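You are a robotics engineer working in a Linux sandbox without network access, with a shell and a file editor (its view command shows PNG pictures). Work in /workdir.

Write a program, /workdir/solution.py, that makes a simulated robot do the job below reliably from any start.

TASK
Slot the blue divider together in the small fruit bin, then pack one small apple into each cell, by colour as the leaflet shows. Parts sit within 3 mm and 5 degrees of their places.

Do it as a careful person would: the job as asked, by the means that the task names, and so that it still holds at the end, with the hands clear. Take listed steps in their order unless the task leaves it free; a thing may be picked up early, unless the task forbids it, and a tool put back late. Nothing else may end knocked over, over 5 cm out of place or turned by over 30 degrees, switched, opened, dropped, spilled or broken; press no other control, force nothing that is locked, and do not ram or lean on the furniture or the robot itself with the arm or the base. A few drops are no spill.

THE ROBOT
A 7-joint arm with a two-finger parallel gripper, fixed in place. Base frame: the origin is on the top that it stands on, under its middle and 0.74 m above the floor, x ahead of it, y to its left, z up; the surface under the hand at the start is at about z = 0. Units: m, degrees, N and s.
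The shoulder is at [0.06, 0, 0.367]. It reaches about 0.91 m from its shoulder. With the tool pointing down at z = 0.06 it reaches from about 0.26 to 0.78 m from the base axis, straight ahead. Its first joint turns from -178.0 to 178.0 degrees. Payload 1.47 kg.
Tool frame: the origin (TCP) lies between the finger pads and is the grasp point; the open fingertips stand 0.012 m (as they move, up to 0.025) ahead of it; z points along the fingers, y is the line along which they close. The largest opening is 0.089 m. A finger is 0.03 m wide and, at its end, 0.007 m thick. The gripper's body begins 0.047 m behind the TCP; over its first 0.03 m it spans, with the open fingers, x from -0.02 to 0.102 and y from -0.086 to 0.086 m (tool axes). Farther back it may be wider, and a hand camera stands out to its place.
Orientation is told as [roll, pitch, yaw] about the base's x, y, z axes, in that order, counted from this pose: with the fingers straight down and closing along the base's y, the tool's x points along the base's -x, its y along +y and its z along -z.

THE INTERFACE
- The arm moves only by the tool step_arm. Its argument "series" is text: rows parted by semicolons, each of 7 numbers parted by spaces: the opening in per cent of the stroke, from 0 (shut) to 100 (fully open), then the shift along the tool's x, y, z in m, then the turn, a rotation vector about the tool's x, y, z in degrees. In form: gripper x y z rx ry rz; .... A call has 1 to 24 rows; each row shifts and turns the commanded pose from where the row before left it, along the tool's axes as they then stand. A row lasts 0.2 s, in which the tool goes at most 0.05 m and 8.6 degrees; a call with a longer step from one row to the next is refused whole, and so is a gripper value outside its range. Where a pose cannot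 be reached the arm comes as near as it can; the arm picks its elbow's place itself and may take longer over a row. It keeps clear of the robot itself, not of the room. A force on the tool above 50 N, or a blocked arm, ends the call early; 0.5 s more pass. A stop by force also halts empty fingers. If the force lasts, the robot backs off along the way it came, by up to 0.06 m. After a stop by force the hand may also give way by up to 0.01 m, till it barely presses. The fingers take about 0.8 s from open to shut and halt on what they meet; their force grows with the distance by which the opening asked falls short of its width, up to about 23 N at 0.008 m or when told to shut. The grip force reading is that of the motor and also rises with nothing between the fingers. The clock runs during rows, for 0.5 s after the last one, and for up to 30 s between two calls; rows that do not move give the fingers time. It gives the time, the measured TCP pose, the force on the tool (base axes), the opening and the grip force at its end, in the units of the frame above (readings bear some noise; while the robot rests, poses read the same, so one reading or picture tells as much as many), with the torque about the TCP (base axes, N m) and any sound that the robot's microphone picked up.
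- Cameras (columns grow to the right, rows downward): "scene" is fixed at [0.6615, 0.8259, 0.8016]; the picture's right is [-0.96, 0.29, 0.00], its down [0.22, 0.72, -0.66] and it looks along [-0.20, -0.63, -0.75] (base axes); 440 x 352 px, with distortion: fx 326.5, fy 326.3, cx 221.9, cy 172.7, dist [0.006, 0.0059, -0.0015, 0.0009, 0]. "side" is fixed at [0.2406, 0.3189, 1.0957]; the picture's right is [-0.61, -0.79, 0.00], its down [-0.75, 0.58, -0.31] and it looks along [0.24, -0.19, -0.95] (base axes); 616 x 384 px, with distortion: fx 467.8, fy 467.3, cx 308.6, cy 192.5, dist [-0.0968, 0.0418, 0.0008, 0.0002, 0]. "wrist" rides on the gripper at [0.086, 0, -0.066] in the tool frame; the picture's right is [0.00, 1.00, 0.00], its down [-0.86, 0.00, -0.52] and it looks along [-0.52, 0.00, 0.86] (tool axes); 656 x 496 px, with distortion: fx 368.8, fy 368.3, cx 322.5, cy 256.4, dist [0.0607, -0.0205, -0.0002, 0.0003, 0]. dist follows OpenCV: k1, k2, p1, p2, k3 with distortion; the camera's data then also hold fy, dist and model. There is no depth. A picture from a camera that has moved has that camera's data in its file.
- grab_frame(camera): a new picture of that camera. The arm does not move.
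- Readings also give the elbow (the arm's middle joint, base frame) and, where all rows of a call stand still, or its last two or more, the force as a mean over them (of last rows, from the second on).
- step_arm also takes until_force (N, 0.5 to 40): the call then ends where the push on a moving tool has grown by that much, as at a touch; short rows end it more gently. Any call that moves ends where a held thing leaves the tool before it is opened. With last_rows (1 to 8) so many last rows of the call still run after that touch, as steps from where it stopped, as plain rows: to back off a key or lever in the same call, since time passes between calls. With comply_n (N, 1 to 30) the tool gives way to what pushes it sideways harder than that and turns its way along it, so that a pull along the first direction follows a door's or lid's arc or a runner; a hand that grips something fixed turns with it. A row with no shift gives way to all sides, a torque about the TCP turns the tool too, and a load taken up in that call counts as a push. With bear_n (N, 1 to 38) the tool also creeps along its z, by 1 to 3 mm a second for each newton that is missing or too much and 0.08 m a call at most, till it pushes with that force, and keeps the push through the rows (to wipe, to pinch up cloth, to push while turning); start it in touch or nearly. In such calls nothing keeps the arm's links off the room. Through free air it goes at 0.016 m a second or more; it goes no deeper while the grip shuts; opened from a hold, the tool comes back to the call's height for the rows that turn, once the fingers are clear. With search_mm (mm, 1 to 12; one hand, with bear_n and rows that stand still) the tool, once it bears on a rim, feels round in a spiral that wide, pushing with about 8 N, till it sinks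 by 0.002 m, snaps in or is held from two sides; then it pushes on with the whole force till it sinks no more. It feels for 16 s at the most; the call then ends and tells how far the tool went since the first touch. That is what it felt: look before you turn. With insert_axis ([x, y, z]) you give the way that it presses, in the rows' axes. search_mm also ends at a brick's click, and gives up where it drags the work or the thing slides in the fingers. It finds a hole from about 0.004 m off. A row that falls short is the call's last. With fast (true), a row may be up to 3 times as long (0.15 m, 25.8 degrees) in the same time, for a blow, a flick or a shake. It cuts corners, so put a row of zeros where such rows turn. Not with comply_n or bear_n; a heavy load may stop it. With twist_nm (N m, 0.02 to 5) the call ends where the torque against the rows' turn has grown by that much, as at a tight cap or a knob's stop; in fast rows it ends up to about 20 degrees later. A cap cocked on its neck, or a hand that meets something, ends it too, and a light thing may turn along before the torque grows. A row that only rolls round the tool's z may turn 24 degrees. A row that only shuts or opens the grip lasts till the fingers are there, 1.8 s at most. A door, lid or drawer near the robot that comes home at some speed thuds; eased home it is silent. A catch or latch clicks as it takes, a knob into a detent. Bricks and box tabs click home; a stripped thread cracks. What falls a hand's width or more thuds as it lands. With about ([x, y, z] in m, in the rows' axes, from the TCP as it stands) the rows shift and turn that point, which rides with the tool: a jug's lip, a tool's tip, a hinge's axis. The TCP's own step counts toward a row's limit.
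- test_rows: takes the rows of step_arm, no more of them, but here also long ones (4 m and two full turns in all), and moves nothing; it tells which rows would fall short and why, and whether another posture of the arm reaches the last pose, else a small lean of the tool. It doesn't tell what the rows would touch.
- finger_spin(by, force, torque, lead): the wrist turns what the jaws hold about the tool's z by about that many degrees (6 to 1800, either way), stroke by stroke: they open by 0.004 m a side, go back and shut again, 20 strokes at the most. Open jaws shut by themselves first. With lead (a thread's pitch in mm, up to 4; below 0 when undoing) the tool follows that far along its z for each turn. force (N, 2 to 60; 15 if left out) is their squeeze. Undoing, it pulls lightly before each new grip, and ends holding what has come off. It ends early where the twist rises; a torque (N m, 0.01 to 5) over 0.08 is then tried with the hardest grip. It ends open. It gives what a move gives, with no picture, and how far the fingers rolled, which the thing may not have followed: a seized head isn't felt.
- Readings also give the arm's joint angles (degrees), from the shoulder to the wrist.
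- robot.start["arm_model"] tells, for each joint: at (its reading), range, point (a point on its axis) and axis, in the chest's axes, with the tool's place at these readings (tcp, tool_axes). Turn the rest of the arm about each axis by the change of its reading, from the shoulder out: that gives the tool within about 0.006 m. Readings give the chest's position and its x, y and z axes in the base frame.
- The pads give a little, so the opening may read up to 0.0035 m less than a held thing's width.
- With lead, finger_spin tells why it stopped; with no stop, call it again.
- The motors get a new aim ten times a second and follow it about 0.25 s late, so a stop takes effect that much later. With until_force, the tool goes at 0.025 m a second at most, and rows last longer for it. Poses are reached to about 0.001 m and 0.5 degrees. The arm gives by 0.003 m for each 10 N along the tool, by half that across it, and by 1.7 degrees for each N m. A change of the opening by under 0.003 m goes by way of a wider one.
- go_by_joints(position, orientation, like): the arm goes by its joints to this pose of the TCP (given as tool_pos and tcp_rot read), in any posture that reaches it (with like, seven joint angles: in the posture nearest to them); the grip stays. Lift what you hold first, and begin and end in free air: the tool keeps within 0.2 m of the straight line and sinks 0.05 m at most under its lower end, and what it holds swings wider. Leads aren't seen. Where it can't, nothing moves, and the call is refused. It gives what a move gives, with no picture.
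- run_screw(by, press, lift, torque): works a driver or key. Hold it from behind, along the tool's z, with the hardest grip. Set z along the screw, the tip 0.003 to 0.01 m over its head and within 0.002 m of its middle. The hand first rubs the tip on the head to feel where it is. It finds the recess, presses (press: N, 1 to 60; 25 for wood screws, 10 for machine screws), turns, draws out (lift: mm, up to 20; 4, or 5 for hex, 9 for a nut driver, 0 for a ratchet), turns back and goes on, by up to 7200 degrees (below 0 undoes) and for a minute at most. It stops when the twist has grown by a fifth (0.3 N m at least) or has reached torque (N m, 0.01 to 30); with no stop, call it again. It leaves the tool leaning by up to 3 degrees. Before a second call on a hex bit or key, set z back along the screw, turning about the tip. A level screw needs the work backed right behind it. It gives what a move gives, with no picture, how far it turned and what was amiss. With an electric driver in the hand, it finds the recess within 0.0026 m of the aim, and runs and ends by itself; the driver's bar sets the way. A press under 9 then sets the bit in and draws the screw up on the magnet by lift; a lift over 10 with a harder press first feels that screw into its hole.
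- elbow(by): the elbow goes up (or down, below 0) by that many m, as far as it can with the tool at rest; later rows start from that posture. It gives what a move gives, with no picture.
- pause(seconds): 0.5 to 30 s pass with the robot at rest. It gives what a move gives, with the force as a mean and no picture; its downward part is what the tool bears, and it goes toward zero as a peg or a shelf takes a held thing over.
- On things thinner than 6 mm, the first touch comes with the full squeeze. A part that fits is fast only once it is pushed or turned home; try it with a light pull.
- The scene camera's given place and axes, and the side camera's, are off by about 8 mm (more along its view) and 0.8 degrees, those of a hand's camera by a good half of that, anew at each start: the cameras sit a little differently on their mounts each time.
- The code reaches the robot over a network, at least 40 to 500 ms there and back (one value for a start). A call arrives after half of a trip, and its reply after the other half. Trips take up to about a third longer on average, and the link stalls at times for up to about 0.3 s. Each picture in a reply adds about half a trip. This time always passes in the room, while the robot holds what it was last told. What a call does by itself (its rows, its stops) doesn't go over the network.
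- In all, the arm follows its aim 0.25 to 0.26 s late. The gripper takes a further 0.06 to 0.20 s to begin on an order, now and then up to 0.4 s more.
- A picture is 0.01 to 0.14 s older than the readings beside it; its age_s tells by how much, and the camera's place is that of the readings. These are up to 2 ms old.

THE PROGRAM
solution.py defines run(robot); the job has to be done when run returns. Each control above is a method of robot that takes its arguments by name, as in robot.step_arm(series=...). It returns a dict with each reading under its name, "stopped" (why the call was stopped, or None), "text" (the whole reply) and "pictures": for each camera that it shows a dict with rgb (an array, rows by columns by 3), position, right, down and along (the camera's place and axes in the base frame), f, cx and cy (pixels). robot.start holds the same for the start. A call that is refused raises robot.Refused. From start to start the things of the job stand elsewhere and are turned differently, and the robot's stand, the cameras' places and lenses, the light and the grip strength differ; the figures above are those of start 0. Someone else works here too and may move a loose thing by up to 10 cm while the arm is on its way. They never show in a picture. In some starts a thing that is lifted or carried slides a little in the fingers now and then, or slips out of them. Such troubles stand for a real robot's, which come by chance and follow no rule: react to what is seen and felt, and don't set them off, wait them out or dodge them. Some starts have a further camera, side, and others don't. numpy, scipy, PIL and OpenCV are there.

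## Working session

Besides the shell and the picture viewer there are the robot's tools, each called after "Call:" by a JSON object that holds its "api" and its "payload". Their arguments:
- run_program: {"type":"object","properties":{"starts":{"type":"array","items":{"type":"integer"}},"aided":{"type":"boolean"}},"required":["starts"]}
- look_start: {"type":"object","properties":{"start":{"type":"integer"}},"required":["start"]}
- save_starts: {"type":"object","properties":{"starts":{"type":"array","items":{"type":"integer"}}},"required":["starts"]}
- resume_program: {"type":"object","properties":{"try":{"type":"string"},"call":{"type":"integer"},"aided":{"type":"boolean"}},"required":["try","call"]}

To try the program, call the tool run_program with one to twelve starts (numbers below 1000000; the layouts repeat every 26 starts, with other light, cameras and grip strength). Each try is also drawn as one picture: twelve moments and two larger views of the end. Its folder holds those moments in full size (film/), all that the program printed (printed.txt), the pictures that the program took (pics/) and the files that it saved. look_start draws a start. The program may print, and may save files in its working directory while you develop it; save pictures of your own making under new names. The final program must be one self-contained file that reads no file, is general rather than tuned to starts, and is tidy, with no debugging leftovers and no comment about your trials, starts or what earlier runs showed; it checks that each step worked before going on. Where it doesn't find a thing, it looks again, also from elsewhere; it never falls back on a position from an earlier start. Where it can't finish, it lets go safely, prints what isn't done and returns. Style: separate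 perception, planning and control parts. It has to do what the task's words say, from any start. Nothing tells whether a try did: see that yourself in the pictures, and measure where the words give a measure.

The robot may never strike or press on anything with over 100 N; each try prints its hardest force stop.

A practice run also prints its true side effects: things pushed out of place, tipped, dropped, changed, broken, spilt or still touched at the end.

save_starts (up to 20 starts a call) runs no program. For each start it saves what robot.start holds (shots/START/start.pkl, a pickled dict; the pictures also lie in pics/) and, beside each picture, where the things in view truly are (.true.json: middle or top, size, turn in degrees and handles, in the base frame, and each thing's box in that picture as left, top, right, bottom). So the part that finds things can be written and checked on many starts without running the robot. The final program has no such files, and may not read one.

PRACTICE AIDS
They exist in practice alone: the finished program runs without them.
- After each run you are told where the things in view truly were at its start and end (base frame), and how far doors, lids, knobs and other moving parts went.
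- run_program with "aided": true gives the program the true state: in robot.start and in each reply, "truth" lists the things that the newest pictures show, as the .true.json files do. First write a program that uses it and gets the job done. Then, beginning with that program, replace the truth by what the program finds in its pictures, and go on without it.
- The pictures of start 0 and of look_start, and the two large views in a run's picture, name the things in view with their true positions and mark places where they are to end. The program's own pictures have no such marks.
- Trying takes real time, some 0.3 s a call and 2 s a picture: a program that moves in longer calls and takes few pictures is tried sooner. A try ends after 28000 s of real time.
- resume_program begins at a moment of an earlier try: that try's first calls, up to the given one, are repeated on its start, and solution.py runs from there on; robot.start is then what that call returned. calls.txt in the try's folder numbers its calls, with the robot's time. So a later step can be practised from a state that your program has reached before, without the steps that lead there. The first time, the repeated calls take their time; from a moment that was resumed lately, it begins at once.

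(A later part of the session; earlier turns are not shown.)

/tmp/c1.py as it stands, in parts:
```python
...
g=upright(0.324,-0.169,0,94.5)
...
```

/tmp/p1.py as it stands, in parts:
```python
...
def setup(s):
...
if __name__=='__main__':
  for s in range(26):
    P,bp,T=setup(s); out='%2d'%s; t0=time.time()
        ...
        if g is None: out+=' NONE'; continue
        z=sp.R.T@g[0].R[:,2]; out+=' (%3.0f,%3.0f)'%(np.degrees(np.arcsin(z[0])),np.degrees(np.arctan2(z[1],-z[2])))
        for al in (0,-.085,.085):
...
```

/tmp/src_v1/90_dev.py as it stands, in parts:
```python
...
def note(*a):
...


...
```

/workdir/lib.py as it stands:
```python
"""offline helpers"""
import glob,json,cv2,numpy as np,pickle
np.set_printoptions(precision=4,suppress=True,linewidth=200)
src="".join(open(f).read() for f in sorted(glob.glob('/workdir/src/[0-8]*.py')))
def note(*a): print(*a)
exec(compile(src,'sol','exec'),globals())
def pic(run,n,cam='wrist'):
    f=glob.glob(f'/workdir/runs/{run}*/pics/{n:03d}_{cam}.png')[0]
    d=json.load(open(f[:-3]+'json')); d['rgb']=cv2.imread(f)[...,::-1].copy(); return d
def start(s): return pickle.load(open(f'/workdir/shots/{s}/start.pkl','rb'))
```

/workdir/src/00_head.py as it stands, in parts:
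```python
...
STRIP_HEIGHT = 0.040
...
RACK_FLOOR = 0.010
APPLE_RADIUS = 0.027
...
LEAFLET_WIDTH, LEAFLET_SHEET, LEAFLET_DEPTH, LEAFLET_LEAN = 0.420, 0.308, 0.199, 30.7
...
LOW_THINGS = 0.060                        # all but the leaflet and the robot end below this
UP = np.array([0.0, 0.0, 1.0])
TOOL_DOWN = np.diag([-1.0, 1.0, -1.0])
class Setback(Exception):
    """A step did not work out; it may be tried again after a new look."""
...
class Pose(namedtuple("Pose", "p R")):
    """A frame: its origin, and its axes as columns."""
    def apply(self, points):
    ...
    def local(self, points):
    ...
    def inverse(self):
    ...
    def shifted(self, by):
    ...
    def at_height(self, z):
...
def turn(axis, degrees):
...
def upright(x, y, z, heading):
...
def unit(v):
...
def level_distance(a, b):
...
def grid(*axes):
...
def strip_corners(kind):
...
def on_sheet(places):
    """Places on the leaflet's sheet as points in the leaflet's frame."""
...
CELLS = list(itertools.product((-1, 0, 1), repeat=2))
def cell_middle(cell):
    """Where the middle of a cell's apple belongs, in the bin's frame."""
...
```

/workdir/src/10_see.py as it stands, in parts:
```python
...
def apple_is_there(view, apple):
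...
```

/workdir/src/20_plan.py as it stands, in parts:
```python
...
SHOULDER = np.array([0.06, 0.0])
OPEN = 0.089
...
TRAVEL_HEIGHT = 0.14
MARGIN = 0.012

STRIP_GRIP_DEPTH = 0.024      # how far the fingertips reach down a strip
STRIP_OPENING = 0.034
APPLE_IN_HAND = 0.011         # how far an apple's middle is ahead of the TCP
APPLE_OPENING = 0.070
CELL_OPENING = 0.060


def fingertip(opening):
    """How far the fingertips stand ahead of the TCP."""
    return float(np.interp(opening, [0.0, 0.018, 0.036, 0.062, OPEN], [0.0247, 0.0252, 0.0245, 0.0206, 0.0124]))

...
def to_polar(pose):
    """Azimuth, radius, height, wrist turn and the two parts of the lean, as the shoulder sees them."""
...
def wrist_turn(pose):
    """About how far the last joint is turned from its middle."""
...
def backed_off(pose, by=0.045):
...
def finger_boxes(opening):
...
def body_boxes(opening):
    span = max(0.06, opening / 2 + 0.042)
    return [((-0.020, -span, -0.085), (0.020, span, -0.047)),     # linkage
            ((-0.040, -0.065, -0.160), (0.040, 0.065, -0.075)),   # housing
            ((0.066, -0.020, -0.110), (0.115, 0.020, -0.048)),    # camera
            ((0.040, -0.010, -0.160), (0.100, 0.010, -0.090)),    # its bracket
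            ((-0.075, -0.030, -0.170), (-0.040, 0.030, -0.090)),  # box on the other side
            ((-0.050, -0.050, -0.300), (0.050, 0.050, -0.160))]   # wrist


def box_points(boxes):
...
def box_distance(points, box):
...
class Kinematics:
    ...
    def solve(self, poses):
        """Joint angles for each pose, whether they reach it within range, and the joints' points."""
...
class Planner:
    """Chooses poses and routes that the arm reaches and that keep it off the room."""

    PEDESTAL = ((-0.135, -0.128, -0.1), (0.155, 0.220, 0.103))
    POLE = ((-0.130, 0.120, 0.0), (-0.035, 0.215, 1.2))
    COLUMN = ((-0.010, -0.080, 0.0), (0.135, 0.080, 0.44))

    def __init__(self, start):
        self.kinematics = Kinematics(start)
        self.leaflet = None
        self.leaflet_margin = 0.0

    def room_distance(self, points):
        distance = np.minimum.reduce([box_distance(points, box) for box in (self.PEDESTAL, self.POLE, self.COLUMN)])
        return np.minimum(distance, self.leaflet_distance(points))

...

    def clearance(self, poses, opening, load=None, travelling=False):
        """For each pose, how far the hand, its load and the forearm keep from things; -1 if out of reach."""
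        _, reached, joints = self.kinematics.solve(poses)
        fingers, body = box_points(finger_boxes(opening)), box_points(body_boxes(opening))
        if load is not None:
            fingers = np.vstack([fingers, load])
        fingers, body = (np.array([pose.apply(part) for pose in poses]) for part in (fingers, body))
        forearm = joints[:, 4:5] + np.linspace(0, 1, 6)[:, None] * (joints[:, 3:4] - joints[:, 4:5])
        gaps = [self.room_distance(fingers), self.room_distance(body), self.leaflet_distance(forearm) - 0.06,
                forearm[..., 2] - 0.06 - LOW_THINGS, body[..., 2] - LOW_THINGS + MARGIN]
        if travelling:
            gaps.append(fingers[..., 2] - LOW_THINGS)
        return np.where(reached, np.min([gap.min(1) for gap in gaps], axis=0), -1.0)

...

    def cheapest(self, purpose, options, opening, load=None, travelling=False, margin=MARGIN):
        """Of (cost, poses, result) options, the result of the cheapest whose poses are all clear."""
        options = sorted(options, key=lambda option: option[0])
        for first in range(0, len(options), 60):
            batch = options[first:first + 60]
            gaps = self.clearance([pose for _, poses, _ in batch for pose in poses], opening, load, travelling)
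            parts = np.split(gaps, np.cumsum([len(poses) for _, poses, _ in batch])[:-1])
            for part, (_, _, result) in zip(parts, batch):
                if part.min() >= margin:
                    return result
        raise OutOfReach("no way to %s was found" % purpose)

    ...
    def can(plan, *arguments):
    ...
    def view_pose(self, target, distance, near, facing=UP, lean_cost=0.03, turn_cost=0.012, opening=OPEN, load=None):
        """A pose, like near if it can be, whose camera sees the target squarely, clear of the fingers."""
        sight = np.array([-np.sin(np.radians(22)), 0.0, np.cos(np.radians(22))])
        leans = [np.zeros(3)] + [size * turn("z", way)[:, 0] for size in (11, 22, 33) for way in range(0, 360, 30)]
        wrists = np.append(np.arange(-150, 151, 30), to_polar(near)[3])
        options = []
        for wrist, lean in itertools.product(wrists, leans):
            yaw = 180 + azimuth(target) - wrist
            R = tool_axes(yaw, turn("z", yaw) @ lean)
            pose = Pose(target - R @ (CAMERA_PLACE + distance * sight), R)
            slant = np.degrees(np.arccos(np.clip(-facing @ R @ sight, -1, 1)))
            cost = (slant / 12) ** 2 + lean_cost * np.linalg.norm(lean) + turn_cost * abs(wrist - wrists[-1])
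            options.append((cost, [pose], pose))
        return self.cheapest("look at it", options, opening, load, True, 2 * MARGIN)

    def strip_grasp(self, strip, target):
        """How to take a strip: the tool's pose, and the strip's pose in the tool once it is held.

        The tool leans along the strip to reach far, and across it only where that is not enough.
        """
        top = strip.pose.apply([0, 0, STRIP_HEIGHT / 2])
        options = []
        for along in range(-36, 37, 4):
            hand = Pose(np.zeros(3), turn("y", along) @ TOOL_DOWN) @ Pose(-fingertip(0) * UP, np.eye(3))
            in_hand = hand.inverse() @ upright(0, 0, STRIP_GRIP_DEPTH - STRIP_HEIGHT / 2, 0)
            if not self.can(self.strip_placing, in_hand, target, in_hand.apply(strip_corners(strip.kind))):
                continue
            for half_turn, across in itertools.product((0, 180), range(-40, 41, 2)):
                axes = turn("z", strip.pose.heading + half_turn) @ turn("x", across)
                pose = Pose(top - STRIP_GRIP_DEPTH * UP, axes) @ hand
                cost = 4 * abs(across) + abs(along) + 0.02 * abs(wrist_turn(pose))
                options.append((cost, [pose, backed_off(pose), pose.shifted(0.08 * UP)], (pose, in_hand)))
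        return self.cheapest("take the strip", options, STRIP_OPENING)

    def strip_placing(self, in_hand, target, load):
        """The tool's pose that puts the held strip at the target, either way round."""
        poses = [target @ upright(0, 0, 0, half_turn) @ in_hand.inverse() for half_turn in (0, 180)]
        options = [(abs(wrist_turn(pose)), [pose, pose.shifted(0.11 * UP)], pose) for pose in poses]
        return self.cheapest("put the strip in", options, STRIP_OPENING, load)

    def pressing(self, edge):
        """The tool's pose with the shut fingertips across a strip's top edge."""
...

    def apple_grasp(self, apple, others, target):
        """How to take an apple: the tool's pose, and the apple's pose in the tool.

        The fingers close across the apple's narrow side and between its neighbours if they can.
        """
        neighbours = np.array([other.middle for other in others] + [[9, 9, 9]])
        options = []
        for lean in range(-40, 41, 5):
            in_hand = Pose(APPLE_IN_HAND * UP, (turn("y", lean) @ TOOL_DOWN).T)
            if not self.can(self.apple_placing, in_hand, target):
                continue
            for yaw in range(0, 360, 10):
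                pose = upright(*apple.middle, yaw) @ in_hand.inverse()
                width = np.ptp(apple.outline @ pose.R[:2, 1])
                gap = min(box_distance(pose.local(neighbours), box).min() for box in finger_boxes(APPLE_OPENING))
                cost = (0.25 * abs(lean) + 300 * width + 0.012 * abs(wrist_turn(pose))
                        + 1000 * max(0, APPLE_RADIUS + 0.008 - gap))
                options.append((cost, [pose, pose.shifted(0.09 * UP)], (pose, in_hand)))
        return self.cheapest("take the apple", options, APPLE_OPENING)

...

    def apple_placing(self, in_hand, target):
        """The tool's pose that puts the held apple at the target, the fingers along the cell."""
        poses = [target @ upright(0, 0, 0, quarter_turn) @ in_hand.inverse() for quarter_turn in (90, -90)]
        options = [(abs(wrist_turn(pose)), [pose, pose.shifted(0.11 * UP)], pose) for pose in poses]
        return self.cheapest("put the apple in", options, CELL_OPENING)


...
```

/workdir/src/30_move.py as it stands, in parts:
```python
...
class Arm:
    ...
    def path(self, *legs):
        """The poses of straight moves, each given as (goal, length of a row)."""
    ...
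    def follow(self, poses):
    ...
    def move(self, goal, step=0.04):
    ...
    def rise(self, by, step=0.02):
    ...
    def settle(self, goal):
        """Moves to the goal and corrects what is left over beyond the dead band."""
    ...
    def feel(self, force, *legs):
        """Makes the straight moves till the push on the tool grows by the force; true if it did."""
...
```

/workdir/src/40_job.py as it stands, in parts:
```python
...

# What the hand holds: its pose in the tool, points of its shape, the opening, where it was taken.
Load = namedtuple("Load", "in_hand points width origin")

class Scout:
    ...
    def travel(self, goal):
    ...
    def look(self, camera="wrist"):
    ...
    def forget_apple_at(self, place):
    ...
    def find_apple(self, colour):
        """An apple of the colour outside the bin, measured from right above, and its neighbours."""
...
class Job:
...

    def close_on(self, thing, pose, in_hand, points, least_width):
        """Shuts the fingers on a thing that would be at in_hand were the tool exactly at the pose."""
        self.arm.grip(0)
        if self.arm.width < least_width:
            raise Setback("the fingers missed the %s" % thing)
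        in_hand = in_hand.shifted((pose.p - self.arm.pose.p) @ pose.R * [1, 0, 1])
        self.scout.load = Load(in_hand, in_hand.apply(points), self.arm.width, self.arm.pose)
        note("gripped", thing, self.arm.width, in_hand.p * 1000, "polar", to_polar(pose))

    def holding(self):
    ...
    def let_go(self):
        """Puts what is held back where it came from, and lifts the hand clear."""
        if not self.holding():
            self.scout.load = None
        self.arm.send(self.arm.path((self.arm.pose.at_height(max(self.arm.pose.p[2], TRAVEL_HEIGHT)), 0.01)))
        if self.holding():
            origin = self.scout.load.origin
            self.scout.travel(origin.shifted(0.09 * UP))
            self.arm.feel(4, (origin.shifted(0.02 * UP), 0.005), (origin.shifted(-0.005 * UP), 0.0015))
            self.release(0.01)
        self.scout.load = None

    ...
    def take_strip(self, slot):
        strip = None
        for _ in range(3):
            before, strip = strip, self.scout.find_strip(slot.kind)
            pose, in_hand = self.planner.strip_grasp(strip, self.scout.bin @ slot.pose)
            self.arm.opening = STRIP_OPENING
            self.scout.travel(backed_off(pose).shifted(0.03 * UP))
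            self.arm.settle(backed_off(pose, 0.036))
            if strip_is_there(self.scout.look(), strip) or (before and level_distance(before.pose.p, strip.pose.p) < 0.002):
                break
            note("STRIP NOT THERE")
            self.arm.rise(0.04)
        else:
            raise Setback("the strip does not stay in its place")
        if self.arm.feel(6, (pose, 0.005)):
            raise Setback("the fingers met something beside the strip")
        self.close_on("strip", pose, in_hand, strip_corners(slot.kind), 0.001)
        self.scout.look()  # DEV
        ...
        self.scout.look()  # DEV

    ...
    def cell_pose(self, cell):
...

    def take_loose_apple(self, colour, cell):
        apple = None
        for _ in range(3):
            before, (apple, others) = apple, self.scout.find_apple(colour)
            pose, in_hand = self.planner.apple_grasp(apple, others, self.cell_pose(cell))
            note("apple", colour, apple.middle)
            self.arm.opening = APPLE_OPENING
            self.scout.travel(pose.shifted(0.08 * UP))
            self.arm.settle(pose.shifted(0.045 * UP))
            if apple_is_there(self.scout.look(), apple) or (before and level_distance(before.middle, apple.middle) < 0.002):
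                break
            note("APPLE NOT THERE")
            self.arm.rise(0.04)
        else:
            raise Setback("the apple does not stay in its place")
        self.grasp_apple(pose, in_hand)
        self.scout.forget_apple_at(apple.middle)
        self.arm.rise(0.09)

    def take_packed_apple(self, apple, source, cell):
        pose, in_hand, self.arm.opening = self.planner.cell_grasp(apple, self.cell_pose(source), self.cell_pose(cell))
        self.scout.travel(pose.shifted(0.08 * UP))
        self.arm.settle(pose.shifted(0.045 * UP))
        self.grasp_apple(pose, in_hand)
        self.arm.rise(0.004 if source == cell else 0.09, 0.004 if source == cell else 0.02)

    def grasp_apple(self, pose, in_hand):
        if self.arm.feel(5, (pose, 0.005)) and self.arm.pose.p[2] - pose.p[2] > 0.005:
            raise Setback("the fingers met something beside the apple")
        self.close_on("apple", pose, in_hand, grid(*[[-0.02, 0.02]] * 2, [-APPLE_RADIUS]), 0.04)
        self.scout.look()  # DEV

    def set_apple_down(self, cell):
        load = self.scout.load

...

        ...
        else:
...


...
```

View /tmp/m.png

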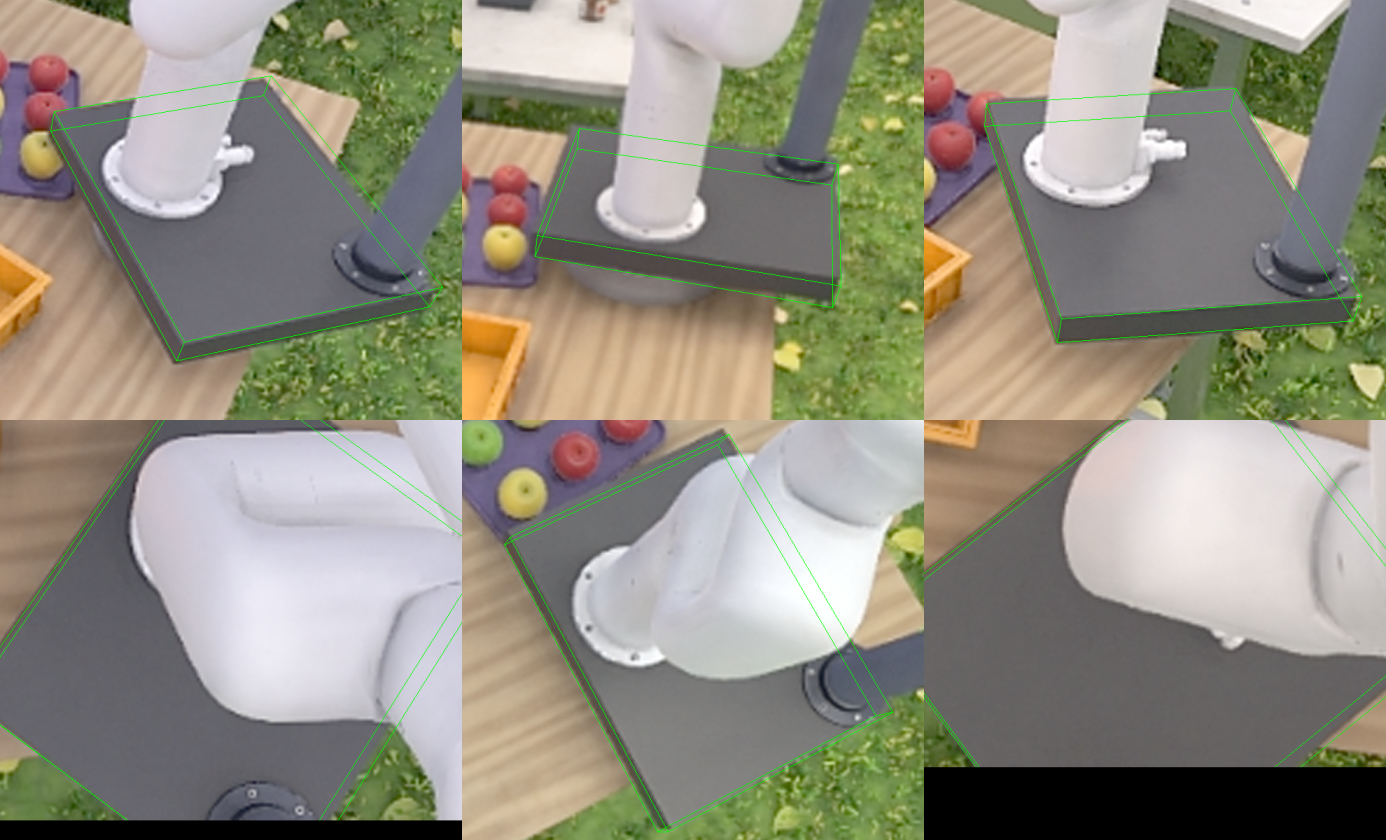

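```bash
cd /workdir && python3 - <<'E'
s=open('src/20_plan.py').read()
def rep(a,b):
    global s
    assert a in s,a
    s=s.replace(a,b)
rep('''MARGIN = 0.012
''','''MARGIN = 0.010
''')
rep('''CELL_OPENING = 0.060
''','''CELL_OPENING = 0.060

# How to take a thing: the tool's pose, the thing's pose in the tool, the opening, and two poses
# on the way out (and in), one just clear of the thing and one clear of everything.
Grasp = namedtuple("Grasp", "pose in_hand opening near high")
''')
rep('''    span = max(0.06, opening / 2 + 0.042)
''','''    span = float(np.interp(opening, [0.0, 0.034, OPEN], [0.045, 0.053, 0.087]))
''')
rep('''    PEDESTAL = ((-0.135, -0.128, -0.1), (0.155, 0.220, 0.103))
    POLE = ((-0.130, 0.120, 0.0), (-0.035, 0.215, 1.2))
    COLUMN = ((-0.010, -0.080, 0.0), (0.135, 0.080, 0.44))
''','''    PLATE = ((-0.140, -0.126, 0.068), (0.140, 0.217, 0.102))      # the arm stands on it
    POLE = ((-0.130, 0.120, 0.0), (-0.035, 0.215, 1.2))
    COLUMN = ((-0.100, -0.075, 0.0), (0.130, 0.075, 0.44))
''')
rep('''(self.PEDESTAL, self.POLE, self.COLUMN)''','''(self.PLATE, self.POLE, self.COLUMN)''')
rep('''    def clearance(self''','''    def room_corners(self):
        corners = grid(*np.array(self.PLATE).T)
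        if self.leaflet is None:
            return corners
        sheet = grid(LEAFLET_WIDTH * np.array([-0.5, 0.5]), np.linspace(0, LEAFLET_SHEET, 12))
        return np.vstack([corners, self.leaflet.apply(on_sheet(sheet))])

    def clearance(self''')
rep('''        fingers, body = box_points(finger_boxes(opening)), box_points(body_boxes(opening))
        if load''','''        fingers, body = box_points(finger_boxes(opening)), box_points(body_boxes(opening))
        corners = self.room_corners()
        corners = np.array([pose.local(corners) for pose in poses])
        if load''')
rep('''                forearm[..., 2] - 0.06 - LOW_THINGS, body[..., 2] - LOW_THINGS + MARGIN]
''','''                forearm[..., 2] - 0.06 - LOW_THINGS, body[..., 2] - LOW_THINGS + 2 * MARGIN]
        gaps += [box_distance(corners, box) for box in finger_boxes(opening) + body_boxes(opening)]
''')
a=s.index('    def strip_grasp'); b=s.index('    def strip_placing')
s=s[:a]+'''    def strip_grasp(self, strip, target):
        """How to take a strip so that it can be put at the target.

        To reach far, the tool leans along the strip or grips a long one off its middle. It leans
        across the strip only where that is not enough.
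        """
        options = []
        offsets = (0, -0.03, 0.03, -0.06, 0.06) if strip.kind == "long" else (0,)
        for offset, along in itertools.product(offsets, range(-36, 37, 6)):
            reach = STRIP_GRIP_DEPTH / 2
            hand = Pose(np.array([offset, 0, reach]), turn("y", along) @ TOOL_DOWN) @ upright(0, 0, reach - fingertip(0), 0)
            in_hand = hand.inverse() @ upright(0, 0, STRIP_GRIP_DEPTH - STRIP_HEIGHT / 2, 0)
            if not self.can(self.strip_placing, in_hand, target, in_hand.apply(strip_corners(strip.kind))):
                continue
            hinge = strip.pose.apply([0, 0, STRIP_HEIGHT / 2]) - STRIP_GRIP_DEPTH * UP
            for half_turn, across in itertools.product((0, 180), range(-40, 41, 2)):
                pose = Pose(hinge, turn("z", strip.pose.heading + half_turn) @ turn("x", across)) @ hand
                if across * (pose.R[:2, 1] @ (hinge[:2] - SHOULDER)) < 0:
                    continue
                near = backed_off(pose, 0.04)
                grasp = Grasp(pose, in_hand, STRIP_OPENING, near, near.at_height(pose.p[2] + 0.08))
                cost = 4 * abs(across) + abs(along) + 500 * abs(offset) + 0.02 * abs(wrist_turn(pose))
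                options.append((cost, [pose, near, pose.shifted(0.08 * UP)], grasp))
        return self.cheapest("take the strip", options, STRIP_OPENING)

'''+s[b:]
a=s.index('    def apple_grasp'); b=s.index('    def apple_placing')
s=s[:a]+'''    def ways_out(self, pose, middle):
        """Ways for an apple at middle, held at the pose: straight up, or out from under the plate."""
        aside = unit(1e-6 - pose.R[:, 2] * [1, 1, 0])
        for cost, near, high in ((0, 0.045 * UP, 0.1 * UP), (5, 0.04 * (UP + aside), 0.045 * aside + 0.12 * UP)):
            track = middle + np.vstack([np.linspace(0 * near, near, 6), np.linspace(near, high, 6)])
            if box_distance(track, self.PLATE).min() > APPLE_RADIUS + 0.003:
                yield cost, pose.shifted(near), pose.shifted(high)

    def apple_grasp(self, apple, others, target):
        """How to take an apple so that it can be put at the target.

        The fingers close across the apple's narrow side and between its neighbours if they can.
        """
        neighbours = np.array([other.middle for other in others] + [[9, 9, 9]])
        options = []
        for lean in range(-40, 41, 5):
            in_hand = Pose(APPLE_IN_HAND * UP, (turn("y", lean) @ TOOL_DOWN).T)
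            if not self.can(self.apple_placing, in_hand, target):
                continue
            for yaw in range(0, 360, 10):
                pose = upright(*apple.middle, yaw) @ in_hand.inverse()
                width = np.ptp(apple.outline @ pose.R[:2, 1])
                gap = min(box_distance(pose.local(neighbours), box).min() for box in finger_boxes(APPLE_OPENING))
                cost = (0.25 * abs(lean) + 300 * width + 0.012 * abs(wrist_turn(pose))
                        + 1000 * max(0, APPLE_RADIUS + 0.008 - gap))
                for extra, near, high in itertools.islice(self.ways_out(pose, apple.middle), 1):
                    options.append((cost + extra, [pose, near, high], Grasp(pose, in_hand, APPLE_OPENING, near, high)))
        return self.cheapest("take the apple", options, APPLE_OPENING)

    def cell_grasp(self, apple, cell, target):
        """How to take an apple that lies in a cell, so that it can be put at the target.

        The fingers come down along the cell's walls, and draw the apple to its middle as they close.
        """
        place = cell.local(apple.middle)
        options = []
        for lean in range(-30, 31, 5):
            in_hand = Pose((APPLE_IN_HAND + 0.006) * UP, (turn("y", lean) @ TOOL_DOWN).T)
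            if not self.can(self.apple_placing, in_hand, target):
                continue
            for quarter_turn in (90, -90):
                pose = cell @ upright(0, place[1], 0, quarter_turn) @ in_hand.inverse()
                grasp = Grasp(pose, in_hand, CELL_OPENING, pose.shifted(0.045 * UP), pose.shifted(0.1 * UP))
                options.append((abs(lean) + 0.02 * abs(wrist_turn(pose)), [pose, grasp.high], grasp))
        return self.cheapest("take the apple again", options, CELL_OPENING)

'''+s[b:]
rep('''            cost = (slant / 12) ** 2 + lean_cost * np.linalg.norm(lean) + turn_cost * abs(wrist - wrists[-1])
''','''            line = target + np.linspace(0.03, 0.15, 9)[:, None] * (R @ -sight)
            hidden = max(0.0, APPLE_RADIUS - box_distance(line, self.PLATE).min()) / 0.005
            cost = (slant / 12) ** 2 + hidden + lean_cost * np.linalg.norm(lean) + turn_cost * abs(wrist - wrists[-1])
''')
rep('''COLUMN = ((-0.100, -0.075, 0.0)''','''COLUMN = ((-0.010, -0.075, 0.0)''')
open('src/20_plan.py','w').write(s)

s=open('/tmp/p1.py').read()
s=s.replace("out+=' (%3.0f,%3.0f)'%(np.degrees(np.arcsin(z[0])),np.degrees(np.arctan2(z[1],-z[2])))","out+=' (%3.0f,%3.0f,%2.0f)'%(np.degrees(np.arcsin(z[0])),np.degrees(np.arctan2(z[1],-z[2])),100*abs(sp.local(g[0].apply([0,0,.0127]))[0]))")
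s=s.replace("for s in range(26):","for s in (eval(sys.argv[1]) if sys.argv[1:] else range(26)):")
open('/tmp/p1.py','w').write(s)
E
time python3 /tmp/p1.py
```

```text
 0 (  0,  0, 0) (  0, 26, 0) (  0,  0, 0) (  0, 12, 0) | 10  5  0  0  0  0  0  0  0 2.8 2.2 s
 1 ( 12, -0, 0) ( 30,  6, 6) (  0,  0, 0) ( 36, -0, 0) |  0  0  0  0  0  0  0  0  0 2.6 2.3 s
 2 (  0,  0, 0) (  0,  0, 0) (  0,  0, 0) (  0,  0, 0)p10 |  0  0  0  0  0  0  0  0 10 1.9 2.0 s
 3 (  0,  0, 0) (  0,  0, 0) (  0,  0, 0) (  0,  0, 0) |  5  5  0  0  0  0  0  0  0 2.0 2.4 s
 4 (  0,  0, 0) (  6,  8, 0) (  0,  0, 0) (  0,  0, 0) | NONE  5  0  5  0  0  0  0  5 2.1 2.3 s
 5 (  0,  0, 0) (  0,  0, 0) (  0,  0, 0) (  0,  0, 0) |  0  0  5  0  0 15  0 10 25 2.0 2.5 s
 6 (  0,  0, 0)p10 (  0,  0, 0) ( -6, -0, 0)p10 (  0,  0, 0) | 10  0  0  5  0  0  0  0  0 1.9 1.9 s
 7 (  0,  0, 0) (  0,  0, 0) (  0,  0, 0) (  0,  0, 0) |  0  0  0  0  0  5  0  0 15 1.9 2.2 s
 8 (  0,  0, 0) ( 18, -0, 0) (  0,  0, 0) (  0,  0, 0) | 10  5  0  0  0  0  0  0  0 1.9 2.2 s
 9 (  0,  0, 0) (  0,  0, 0) (  0,  0, 0) (  0,  0, 0) |  0  0  0  0  0  5  0  0 15 1.7 2.0 s
10 (  0,  0, 0) (  0,  0, 0) (  0,  0, 0) (  0,  0, 0)p10 | 10 15  5  0  0  0  0  0  5 1.8 2.1 s
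11 (  0,  0, 0) (  0,  0, 0) (  0,  0, 0) (  0,  0, 0) |  0  0  0  0  0  5  0  0 10 1.9 2.2 s
12 (  0,  0, 0) (  0,  0, 0) (  0,  0, 0) (  0,  0, 0) |  5  0  0  0  0  5  0  0 10 1.9 2.0 s
13 (  0,  0, 0) (  0,  0, 0) (  0,  0, 0) (  0,  0, 0) | 15 10  0  0  0  0  0  0  0 1.8 2.3 s
14 (  0,  0, 0) (  0, 18, 0) (  0,  0, 0) (  0,  4, 0) | 10 10  5  0  0  0  0  0  0 2.4 2.2 s
15 ( 18, -0, 0) ( 18, 22, 6) (  0,  0, 0) ( 24, 12, 0) |  0 10 15  0  0  0  0  0  0 3.2 2.3 s
16 (  6, -0, 0) ( 24,  8, 6) (  0,  0, 0) ( 30, -0, 0) |  5  5  0  0  0  0  0  0  0 2.4 2.2 s
17 (  0,  0, 0) (  0,  0, 0) (  0,  0, 0) (  0,  0, 0) |  0  0  5  0  0 10  0  0 15 1.9 2.2 s
18 (  0,  0, 0) (  0,  0, 0) (  0,  0, 0) (  0,  0, 0) |  0  0  0  0  0 10  0  5 30 1.9 2.3 s
19 (  0,  0, 0) (  0, 22, 0) (  0,  0, 0) (  0,  8, 0) |  0  0  0  0  0  0  0  0  0 2.3 2.1 s
20 (  0,  0, 0) (  6, 16, 0) (  0,  0, 0) (  6,  2, 0) |  0  5 10  0  0  0  0  0  0 2.3 2.2 s
21 (  0,  0, 0) ( 30, -0, 0) (  0,  0, 0) ( 12, -0, 0) | 10  5  0  0  0  0  0  0  0 1.9 2.2 s
22 (  0,  0, 0) (  0,  0, 0) (  0,  0, 0) (  0,  0, 0) |  0  0  0  0  0  0  0  5 15 1.8 2.2 s
23 (  0,  0, 0) (  0,  0, 0) (  0,  0, 0) (  0,  0, 0)p10 | 10  0  0  5  0  5  5  0  5 1.8 1.9 s
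24 (  0,  0, 0) (  0, 18, 0) (  0,  0, 0) (  0,  4, 0) |  0  0  0  0  0  0  0  0  0 2.3 2.1 s
25 (  0,  0, 0) (  0,  0, 0) (  0,  0, 0) (  0,  0, 0) |  0  0  0  0  0 25  0  0 15 1.9 2.4 s
real	1m56.020s
user	1m58.073s
sys	0m0.168s
```

```bash
cd /workdir && cat > /tmp/p4.py <<'E'
import sys; sys.path.insert(0,'/tmp'); sys.path.insert(0,'/workdir')
from p1 import *
P,bp,T=setup(4); m=np.array([0.137,-0.133,0.03])
for lean in range(-45,46,5):
    ih=Pose(APPLE_IN_HAND*UP,(turn('y',lean)@TOOL_DOWN).T)
    pl=''.join('.X'[P.can(P.apple_placing,ih,bp@upright(*cell_middle(c),0))] for c in CELLS)
    best=[]
    for yaw in range(0,360,10):
        pose=upright(*m,yaw)@ih.inverse()
        for c,n,h in P.ways_out(pose,m):
            g=P.clearance([pose,n,h],APPLE_OPENING); best.append((round(g.min()*1000),yaw,np.round(g*1000),np.round(P.kinematics.solve([pose])[0][0])))
    print(lean,pl,sorted(best,key=lambda b:-b[0])[:1])
E
python3 /tmp/p4.py
```

```text
-45 ......... [(-50, 60, array([-50., -10.,  44.]), array([-83.,  25.,  -3., 155.,  36.,  45.,  -2.]))]
-40 ......... [(-39, 60, array([-39.,   1.,  45.]), array([-80.,  22.,  -3., 159.,  39.,  40.,  -2.]))]
-35 ......... [(-28, 60, array([-28.,   6.,  46.]), array([-77.,  18.,  -3., 163.,  42.,  35.,  -2.]))]
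-30 ......... [(-16, 60, array([-16.,   6.,  48.]), array([-73.,  15.,  -2., 166.,  48.,  29.,  -3.]))]
-25 ......... [(-5, 80, array([-5., 23., 55.]), array([-66.,  13.,  -1., 168.,  35.,  24.,  -2.]))]
-20 ......... [(6, 110, array([ 6., 41., 65.]), array([-61.,  11.,   0., 171.,  11.,  17.,  -1.]))]
-15 XXXXXXXXX [(3, 90, array([ 3., 31., 57.]), array([-58.,  10.,   3., 174.,  45.,  11., -10.]))]
-10 XXXXXXXXX [(-2, 100, array([-2., 37., 47.]), array([-53.,  11.,   8., 175.,  61.,   5., -27.]))]
-5 XXXXXXXXX [(-1000, 60, array([-1000., -1000., -1000.]), array([-66.,  14., -10., 183., -24., -15.,  67.]))]
0 XXXXXXXX. []
5 XXXXXXXX. [(-1000, 240, array([-1000., -1000., -1000.]), array([ -66.,   14.,  -10.,  183.,  -24.,  -15., -113.]))]
10 XXXXXXXX. [(-1000, 240, array([-1000., -1000., -1000.]), array([ -45.,   12.,   -3.,  172.,   93.,   10., -201.]))]
15 XXXXX.XX. [(-1000, 240, array([-1000., -1000.,    16.]), array([ -54.,   11.,   -1.,  172.,   76.,   14., -192.]))]
20 XXX.X.XX. [(-1000, 240, array([-1000., -1000.,    16.]), array([ -62.,   11.,   -2.,  171.,   64.,   19., -187.]))]
25 XXX...X.. [(-1000, 240, array([-1000., -1000.,    20.]), array([ -68.,   13.,   -2.,  169.,   54.,   24., -185.]))]
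30 XX....X.. [(-1000, 240, array([-1000., -1000.,    26.]), array([ -73.,   15.,   -2.,  166.,   48.,   29., -183.]))]
35 ......X.. [(-1000, 240, array([-1000., -1000., -1000.]), array([ -77.,   18.,   -3.,  163.,   42.,   35., -182.]))]
40 ......... [(-1000, 240, array([-1000., -1000., -1000.]), array([ -80.,   22.,   -3.,  159.,   39.,   40., -182.]))]
45 ......... [(-1000, 240, array([-1000., -1000., -1000.]), array([ -83.,   25.,   -3.,  155.,   36.,   45., -182.]))]
```

```bash
cd /workdir && python3 - <<'E'
s=open('src/20_plan.py').read()
def rep(a,b):
    global s
    assert a in s,a
    s=s.replace(a,b)
rep('''            ((0.066, -0.020, -0.110), (0.115, 0.020, -0.048)),    # camera
            ((0.040, -0.010, -0.160), (0.100, 0.010, -0.090)),    # its bracket
''','''            ((0.068, -0.020, -0.105), (0.104, 0.020, -0.055)),    # camera
            ((0.040, -0.020, -0.160), (0.122, 0.020, -0.082)),    # its back and bracket
''')
rep('''body[..., 2] - LOW_THINGS + 2 * MARGIN]''','''body[..., 2] - floor + MARGIN]''')
rep('''def clearance(self, poses, opening, load=None, travelling=False):''','''def clearance(self, poses, opening, load=None, travelling=False, floor=LOW_THINGS):''')
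rep('''travelling=False, margin=MARGIN):''','''travelling=False, margin=MARGIN, floor=LOW_THINGS):''')
rep('''for pose in poses], opening, load, travelling)''','''for pose in poses], opening, load, travelling, floor)''')
rep('''self.cheapest("take the strip", options, STRIP_OPENING)''','''self.cheapest("take the strip", options, STRIP_OPENING, floor=RACK_FLOOR + STRIP_HEIGHT)''')
rep('''        for lean in range(-40, 41, 5):
            in_hand = Pose(APPLE_IN_HAND * UP, (turn("y", lean) @ TOOL_DOWN).T)
''','''        for lean, offset in [(lean, 0) for lean in range(-35, 36, 5)] + [(lean, -0.008) for lean in (-10, -15, -20)]:
            in_hand = Pose(np.array([offset, 0, APPLE_IN_HAND]), (turn("y", lean) @ TOOL_DOWN).T)
''')
rep('''cost = (0.25 * abs(lean) + 300 * width''','''cost = (0.25 * abs(lean) + 400 * abs(offset) + 300 * width''')
open('src/20_plan.py','w').write(s)

s=open('src/40_job.py').read()
rep('''    def close_on(self, thing, pose, in_hand, points, least_width):
        """Shuts the fingers on a thing that would be at in_hand were the tool exactly at the pose."""
''','''    def close_on(self, thing, grasp, points, least_width):
''')
rep('''        in_hand = in_hand.shifted((pose.p - self.arm.pose.p) @ pose.R * [1, 0, 1])
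        self.scout.load = Load(in_hand, in_hand.apply(points), self.arm.width, self.arm.pose)
        note("gripped", thing, self.arm.width, in_hand.p * 1000, "polar", to_polar(pose))
''','''        in_hand = grasp.in_hand.shifted(-grasp.pose.local(self.arm.pose.p) * [1, 0, 1])
        self.scout.load = Load(in_hand, in_hand.apply(points), self.arm.width, grasp)
        note("gripped", thing, self.arm.width, in_hand.p * 1000, "polar", to_polar(grasp.pose))
''')
rep('''            origin = self.scout.load.origin
''','''            origin = self.scout.load.grasp.pose
''')
rep('''the opening, where it was taken.
Load = namedtuple("Load", "in_hand points width origin")''','''the opening, how it was taken.
Load = namedtuple("Load", "in_hand points width grasp")''')
rep('''            pose, in_hand = self.planner.strip_grasp(strip, self.scout.bin @ slot.pose)
            self.arm.opening = STRIP_OPENING
            self.scout.travel(backed_off(pose).shifted(0.03 * UP))
            self.arm.settle(backed_off(pose, 0.036))
''','''            grasp = self.planner.strip_grasp(strip, self.scout.bin @ slot.pose)
            self.approach(grasp)
''')
rep('''        if self.arm.feel(6, (pose, 0.005)):
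            raise Setback("the fingers met something beside the strip")
        self.close_on("strip", pose, in_hand, strip_corners(slot.kind), 0.001)''','''        if self.arm.feel(6, (grasp.pose, 0.005)):
            raise Setback("the fingers met something beside the strip")
        self.close_on("strip", grasp, strip_corners(slot.kind), 0.001)''')
rep('''    def close_on(self''','''    def approach(self, grasp):
        self.arm.opening = grasp.opening
        self.scout.travel(grasp.high)
        self.arm.settle(grasp.near)

    def close_on(self''')
a=s.index('    def take_loose_apple'); b=s.index('    def set_apple_down')
s=s[:a]+'''    def take_loose_apple(self, colour, cell):
        apple = None
        for _ in range(3):
            before, (apple, others) = apple, self.scout.find_apple(colour)
            grasp = self.planner.apple_grasp(apple, others, self.cell_pose(cell))
            note("apple", colour, apple.middle)
            self.approach(grasp)
            if apple_is_there(self.scout.look(), apple) or (before and level_distance(before.middle, apple.middle) < 0.002):
                break
            note("APPLE NOT THERE")
            self.arm.move(grasp.high)
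        else:
            raise Setback("the apple does not stay in its place")
        self.grasp_apple(grasp)
        self.scout.forget_apple_at(apple.middle)
        self.arm.follow(self.arm.path((grasp.near, 0.01), (grasp.high, 0.02)))

    def take_packed_apple(self, apple, source, cell):
        grasp = self.planner.cell_grasp(apple, self.cell_pose(source), self.cell_pose(cell))
        self.approach(grasp)
        self.grasp_apple(grasp)
        self.arm.rise(0.004 if source == cell else 0.09, 0.004 if source == cell else 0.02)

    def grasp_apple(self, grasp):
        if self.arm.feel(5, (grasp.pose, 0.005)) and self.arm.pose.p[2] - grasp.pose.p[2] > 0.005:
            raise Setback("the fingers met something beside the apple")
        self.close_on("apple", grasp, grid(*[[-0.02, 0.02]] * 2, [-0.02, APPLE_RADIUS]), 0.04)
        self.scout.look()  # DEV

'''+s[b:]
open('src/40_job.py','w').write(s)
E
python3 /tmp/p1.py "[1,4,10,13,15,18]"; python3 /tmp/p4.py | head -9; ./mk.sh; python3 dev/mock.py 1 4; cat /tmp/log.txt | tail
```

```text
 1 ( 12, -0, 0) ( 30,  6, 6) (  0,  0, 0) ( 36, -0, 0) |  0  0  0  0  0  0  0  0  0 2.7 2.4 s
 4 (  0,  0, 0) (  6,  8, 0) (  0,  0, 0) (  0,  0, 0) | 15  5  0  5  0  0  0  0  5 2.0 2.3 s
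10 (  0,  0, 0) (  0,  0, 0) (  0,  0, 0) (  0,  0, 0)p10 | 10 15  5  0  0  0  0  0  5 1.9 2.3 s
13 (  0,  0, 0) (  0,  0, 0) (  0,  0, 0) (  0,  0, 0) | 15 10  0  0  0  0  0  0  0 1.9 2.6 s
15 ( 18, -0, 0) ( 18, 22, 6) (  0,  0, 0) ( 24, 12, 0) |  0 10 15  0  0  0  0  0  0 3.3 2.6 s
18 (  0,  0, 0) (  0,  0, 0) (  0,  0, 0) (  0,  0, 0) |  0  0  0  0  0 10  0  5 30 1.9 2.5 s
-45 ......... [(-47, 60, array([-47.,  -7.,  44.]), array([-83.,  25.,  -3., 155.,  36.,  45.,  -2.]))]
-40 ......... [(-36, 60, array([-36.,   4.,  45.]), array([-80.,  22.,  -3., 159.,  39.,  40.,  -2.]))]
-35 ......... [(-26, 60, array([-26.,   6.,  46.]), array([-77.,  18.,  -3., 163.,  42.,  35.,  -2.]))]
-30 ......... [(-15, 60, array([-15.,   6.,  48.]), array([-73.,  15.,  -2., 166.,  48.,  29.,  -3.]))]
-25 ......... [(-4, 80, array([-4., 23., 55.]), array([-66.,  13.,  -1., 168.,  35.,  24.,  -2.]))]
-20 ......... [(6, 110, array([ 6., 41., 65.]), array([-61.,  11.,   0., 171.,  11.,  17.,  -1.]))]
-15 XXXXXXXXX [(3, 90, array([ 3., 31., 57.]), array([-58.,  10.,   3., 174.,  45.,  11., -10.]))]
-10 XXXXXXXXX [(-2, 100, array([-2., 37., 47.]), array([-53.,  11.,   8., 175.,  61.,   5., -27.]))]
-5 XXXXXXXXX [(-1000, 60, array([-1000., -1000., -1000.]), array([-66.,  14., -10., 183., -24., -15.,  67.]))]
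Stopped, because the leaflet was not found. Not done: reading the leaflet, the divider, packing the apples.
1 ok 21
Stopped, because a long strip was not found. Not done: the divider, packing the apples.
4 ok 60
[86 46s] strips []
[88 47s] strips []
[92 49s] strips []
[94 50s] strips []
[98 52s] strips []
[100 53s] strips []
[104 55s] strips []
[106 56s] strips []
[110 58s] strips []
[112 59s] strips []
```

Call:
{"api": "run_program", "payload": {"starts": [4,15,2,18], "aided": true}}

```text
start 4: the program ran to its end; ended at 333 s after 191 calls; force stops 0; side effects: none; picture: runs/014_start4/film.png
truly, at the start (base frame, m): small fruit bin middle [0.392, 0.023, 0.028], turned 123.0 degrees; long divider strip middle [0.768, 0.261, 0.03], turned -58.0 degrees; short divider strip middle [0.722, 0.233, 0.03], turned -58.0 degrees; long divider strip middle [0.676, 0.204, 0.03], turned -58.0 degrees; short divider strip middle [0.63, 0.176, 0.03], turned -58.0 degrees; small apple middle [0.137, -0.133, 0.03], turned 67.0 degrees; small apple middle [0.106, -0.207, 0.029], turned 134.0 degrees; small apple middle [0.075, -0.28, 0.029], turned -159.0 degrees; small apple middle [0.211, -0.163, 0.029], turned -92.0 degrees; small apple middle [0.179, -0.237, 0.03], turned -25.0 degrees; small apple middle [0.147, -0.311, 0.029], turned 42.0 degrees; small apple middle [0.284, -0.196, 0.03], turned 109.0 degrees; small apple middle [0.254, -0.27, 0.029], turned 176.0 degrees; small apple middle [0.222, -0.342, 0.03], turned -117.0 degrees; apple tray middle [0.179, -0.237, 0.007], turned -113.0 degrees; packing leaflet middle [0.619, -0.215, 0.133], turned -132.0 degrees
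truly, at the end (base frame, m): small fruit bin middle [0.392, 0.024, 0.028], turned 123.0 degrees; long divider strip middle [0.424, 0.045, 0.025], turned -57.0 degrees; short divider strip middle [0.415, -0.014, 0.025], turned 33.0 degrees; long divider strip middle [0.359, 0.003, 0.025], turned -57.0 degrees; short divider strip middle [0.367, 0.061, 0.025], turned 33.0 degrees; small apple middle [0.137, -0.133, 0.03], turned 67.0 degrees; small apple middle [0.409, 0.14, 0.03], turned -124.0 degrees; small apple middle [0.075, -0.28, 0.029], turned -159.0 degrees; small apple middle [0.211, -0.163, 0.029], turned -92.0 degrees; small apple middle [0.179, -0.237, 0.03], turned -25.0 degrees; small apple middle [0.147, -0.311, 0.029], turned 42.0 degrees; small apple middle [0.284, -0.196, 0.03], turned 109.0 degrees; small apple middle [0.278, 0.057, 0.03], turned -85.0 degrees; small apple middle [0.222, -0.342, 0.03], turned -117.0 degrees; packing leaflet middle [0.619, -0.215, 0.133], turned -132.0 degrees; apple tray middle [0.179, -0.237, 0.007], turned -113.0 degrees
Stopped, because a red apple could not be set into its cell. Not done: packing the apples.

start 15: the program ran to its end; ended at 270 s after 171 calls; force stops 0; side effects: none; picture: runs/014_start15/film.png
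truly, at the start (base frame, m): small fruit bin middle [0.584, 0.12, 0.028], turned -135.0 degrees; long divider strip middle [0.798, 0.409, 0.03], turned -36.0 degrees; short divider strip middle [0.767, 0.365, 0.03], turned -36.0 degrees; long divider strip middle [0.735, 0.321, 0.03], turned -36.0 degrees; short divider strip middle [0.704, 0.277, 0.03], turned -36.0 degrees; small apple middle [0.312, 0.054, 0.03], turned 54.0 degrees; small apple middle [0.265, -0.012, 0.029], turned 121.0 degrees; small apple middle [0.219, -0.076, 0.029], turned -172.0 degrees; small apple middle [0.377, 0.008, 0.029], turned -105.0 degrees; small apple middle [0.33, -0.057, 0.03], turned -38.0 degrees; small apple middle [0.282, -0.123, 0.029], turned 29.0 degrees; small apple middle [0.441, -0.041, 0.03], turned 96.0 degrees; small apple middle [0.395, -0.106, 0.029], turned 163.0 degrees; small apple middle [0.348, -0.169, 0.03], turned -130.0 degrees
truly, at the end (base frame, m): small fruit bin middle [0.584, 0.121, 0.028], turned -135.0 degrees; long divider strip middle [0.611, 0.093, 0.025], turned 44.0 degrees; short divider strip middle [0.552, 0.09, 0.025], turned -45.0 degrees; long divider strip middle [0.557, 0.148, 0.025], turned 45.0 degrees; short divider strip middle [0.616, 0.152, 0.025], turned -45.0 degrees; small apple middle [0.312, 0.054, 0.03], turned 54.0 degrees; small apple middle [0.265, -0.012, 0.029], turned 121.0 degrees; small apple middle [0.219, -0.076, 0.029], turned -172.0 degrees; small apple middle [0.377, 0.008, 0.029], turned -105.0 degrees; small apple middle [0.33, -0.057, 0.03], turned -38.0 degrees; small apple middle [0.282, -0.123, 0.029], turned 29.0 degrees; small apple middle [0.441, -0.041, 0.03], turned 96.0 degrees; small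 apple middle [0.593, 0.238, 0.03], turned 117.0 degrees; small apple middle [0.348, -0.169, 0.03], turned -130.0 degrees; strip rack middle [0.762, 0.358, 0.012], turned -126.0 degrees; packing leaflet middle [0.821, -0.049, 0.133], turned -136.0 degrees
Stopped, because a red apple could not be set into its cell. Not done: packing the apples.

start 2: the program ran to its end; ended at 306 s after 174 calls; force stops 0; side effects: none; picture: runs/014_start2/film.png
truly, at the start (base frame, m): small fruit bin middle [0.325, -0.169, 0.028], turned 95.0 degrees; long divider strip middle [0.312, 0.222, 0.03], turned 31.0 degrees; short divider strip middle [0.339, 0.175, 0.03], turned 31.0 degrees; long divider strip middle [0.367, 0.129, 0.03], turned 31.0 degrees; short divider strip middle [0.394, 0.082, 0.03], turned 31.0 degrees; small apple middle [0.223, -0.392, 0.03], turned 84.0 degrees; small apple middle [0.216, -0.472, 0.029], turned 151.0 degrees; small apple middle [0.208, -0.55, 0.029], turned -142.0 degrees; small apple middle [0.303, -0.399, 0.029], turned -75.0 degrees; small apple middle [0.295, -0.479, 0.03], turned -8.0 degrees; small apple middle [0.286, -0.559, 0.029], turned 59.0 degrees; small apple middle [0.529, -0.433, 0.026], turned -27.0 degrees; small apple middle [0.375, -0.488, 0.029], turned -167.0 degrees; small apple middle [0.366, -0.567, 0.03], turned -100.0 degrees; packing leaflet middle [0.61, -0.123, 0.133], turned -90.0 degrees; strip rack middle [0.353, 0.152, 0.012], turned -59.0 degrees
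truly, at the end (base frame, m): small fruit bin middle [0.324, -0.168, 0.028], turned 95.0 degrees; long divider strip middle [0.363, -0.165, 0.025], turned -85.0 degrees; short divider strip middle [0.32, -0.123, 0.025], turned 5.0 degrees; long divider strip middle [0.285, -0.171, 0.025], turned -86.0 degrees; short divider strip middle [0.327, -0.212, 0.025], turned 4.0 degrees; small apple middle [0.223, -0.392, 0.03], turned 84.0 degrees; small apple middle [0.216, -0.472, 0.029], turned 151.0 degrees; small apple middle [0.208, -0.55, 0.029], turned -142.0 degrees; small apple middle [0.303, -0.399, 0.029], turned -75.0 degrees; small apple middle [0.295, -0.479, 0.03], turned -8.0 degrees; small apple middle [0.286, -0.559, 0.029], turned 59.0 degrees; small apple middle [0.529, -0.433, 0.026], turned -27.0 degrees; small apple middle [0.24, -0.084, 0.03], turned -103.0 degrees; small apple middle [0.366, -0.567, 0.03], turned -100.0 degrees; packing leaflet middle [0.61, -0.123, 0.133], turned -90.0 degrees; apple tray middle [0.295, -0.479, 0.007], turned -96.0 degrees
Stopped, because a red apple could not be set into its cell. Not done: packing the apples.

start 18: the program ran to its end; ended at 257 s after 145 calls; force stops 0; side effects: none; picture: runs/014_start18/film.png
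truly, at the start (base frame, m): small fruit bin middle [0.347, 0.318, 0.028], turned -12.0 degrees; long divider strip middle [-0.059, 0.359, 0.03], turned 84.0 degrees; short divider strip middle [-0.005, 0.353, 0.03], turned 84.0 degrees; long divider strip middle [0.048, 0.347, 0.03], turned 84.0 degrees; short divider strip middle [0.102, 0.341, 0.03], turned 84.0 degrees; small apple middle [0.588, 0.235, 0.03], turned 171.0 degrees; small apple middle [0.668, 0.223, 0.029], turned -122.0 degrees; small apple middle [0.746, 0.211, 0.029], turned -55.0 degrees; small apple middle [0.599, 0.314, 0.029], turned 12.0 degrees; small apple middle [0.679, 0.301, 0.03], turned 79.0 degrees; small apple middle [0.759, 0.289, 0.029], turned 146.0 degrees; small apple middle [0.613, 0.393, 0.03], turned -147.0 degrees; small apple middle [0.692, 0.382, 0.029], turned -80.0 degrees; small apple middle [0.77, 0.369, 0.03], turned -13.0 degrees
truly, at the end (base frame, m): small fruit bin middle [0.347, 0.318, 0.028], turned -12.0 degrees; long divider strip middle [-0.061, 0.361, 0.03], turned 83.0 degrees; short divider strip middle [-0.007, 0.354, 0.03], turned 83.0 degrees; long divider strip middle [0.338, 0.281, 0.025], turned -12.0 degrees; short divider strip middle [0.1, 0.341, 0.03], turned 83.0 degrees; small apple middle [0.588, 0.235, 0.03], turned 171.0 degrees; small apple middle [0.668, 0.223, 0.029], turned -122.0 degrees; small apple middle [0.746, 0.211, 0.029], turned -55.0 degrees; small apple middle [0.599, 0.314, 0.029], turned 12.0 degrees; small apple middle [0.679, 0.301, 0.03], turned 79.0 degrees; small apple middle [0.759, 0.289, 0.029], turned 146.0 degrees; small apple middle [0.613, 0.393, 0.03], turned -147.0 degrees; small apple middle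 [0.692, 0.382, 0.029], turned -80.0 degrees; small apple middle [0.77, 0.369, 0.03], turned -13.0 degrees; packing leaflet middle [0.397, 0.598, 0.133], turned 1.0 degrees; strip rack middle [0.02, 0.351, 0.012], turned -7.0 degrees
Stopped, because a long strip would not go into its grooves. Not done: the divider, packing the apples.
```

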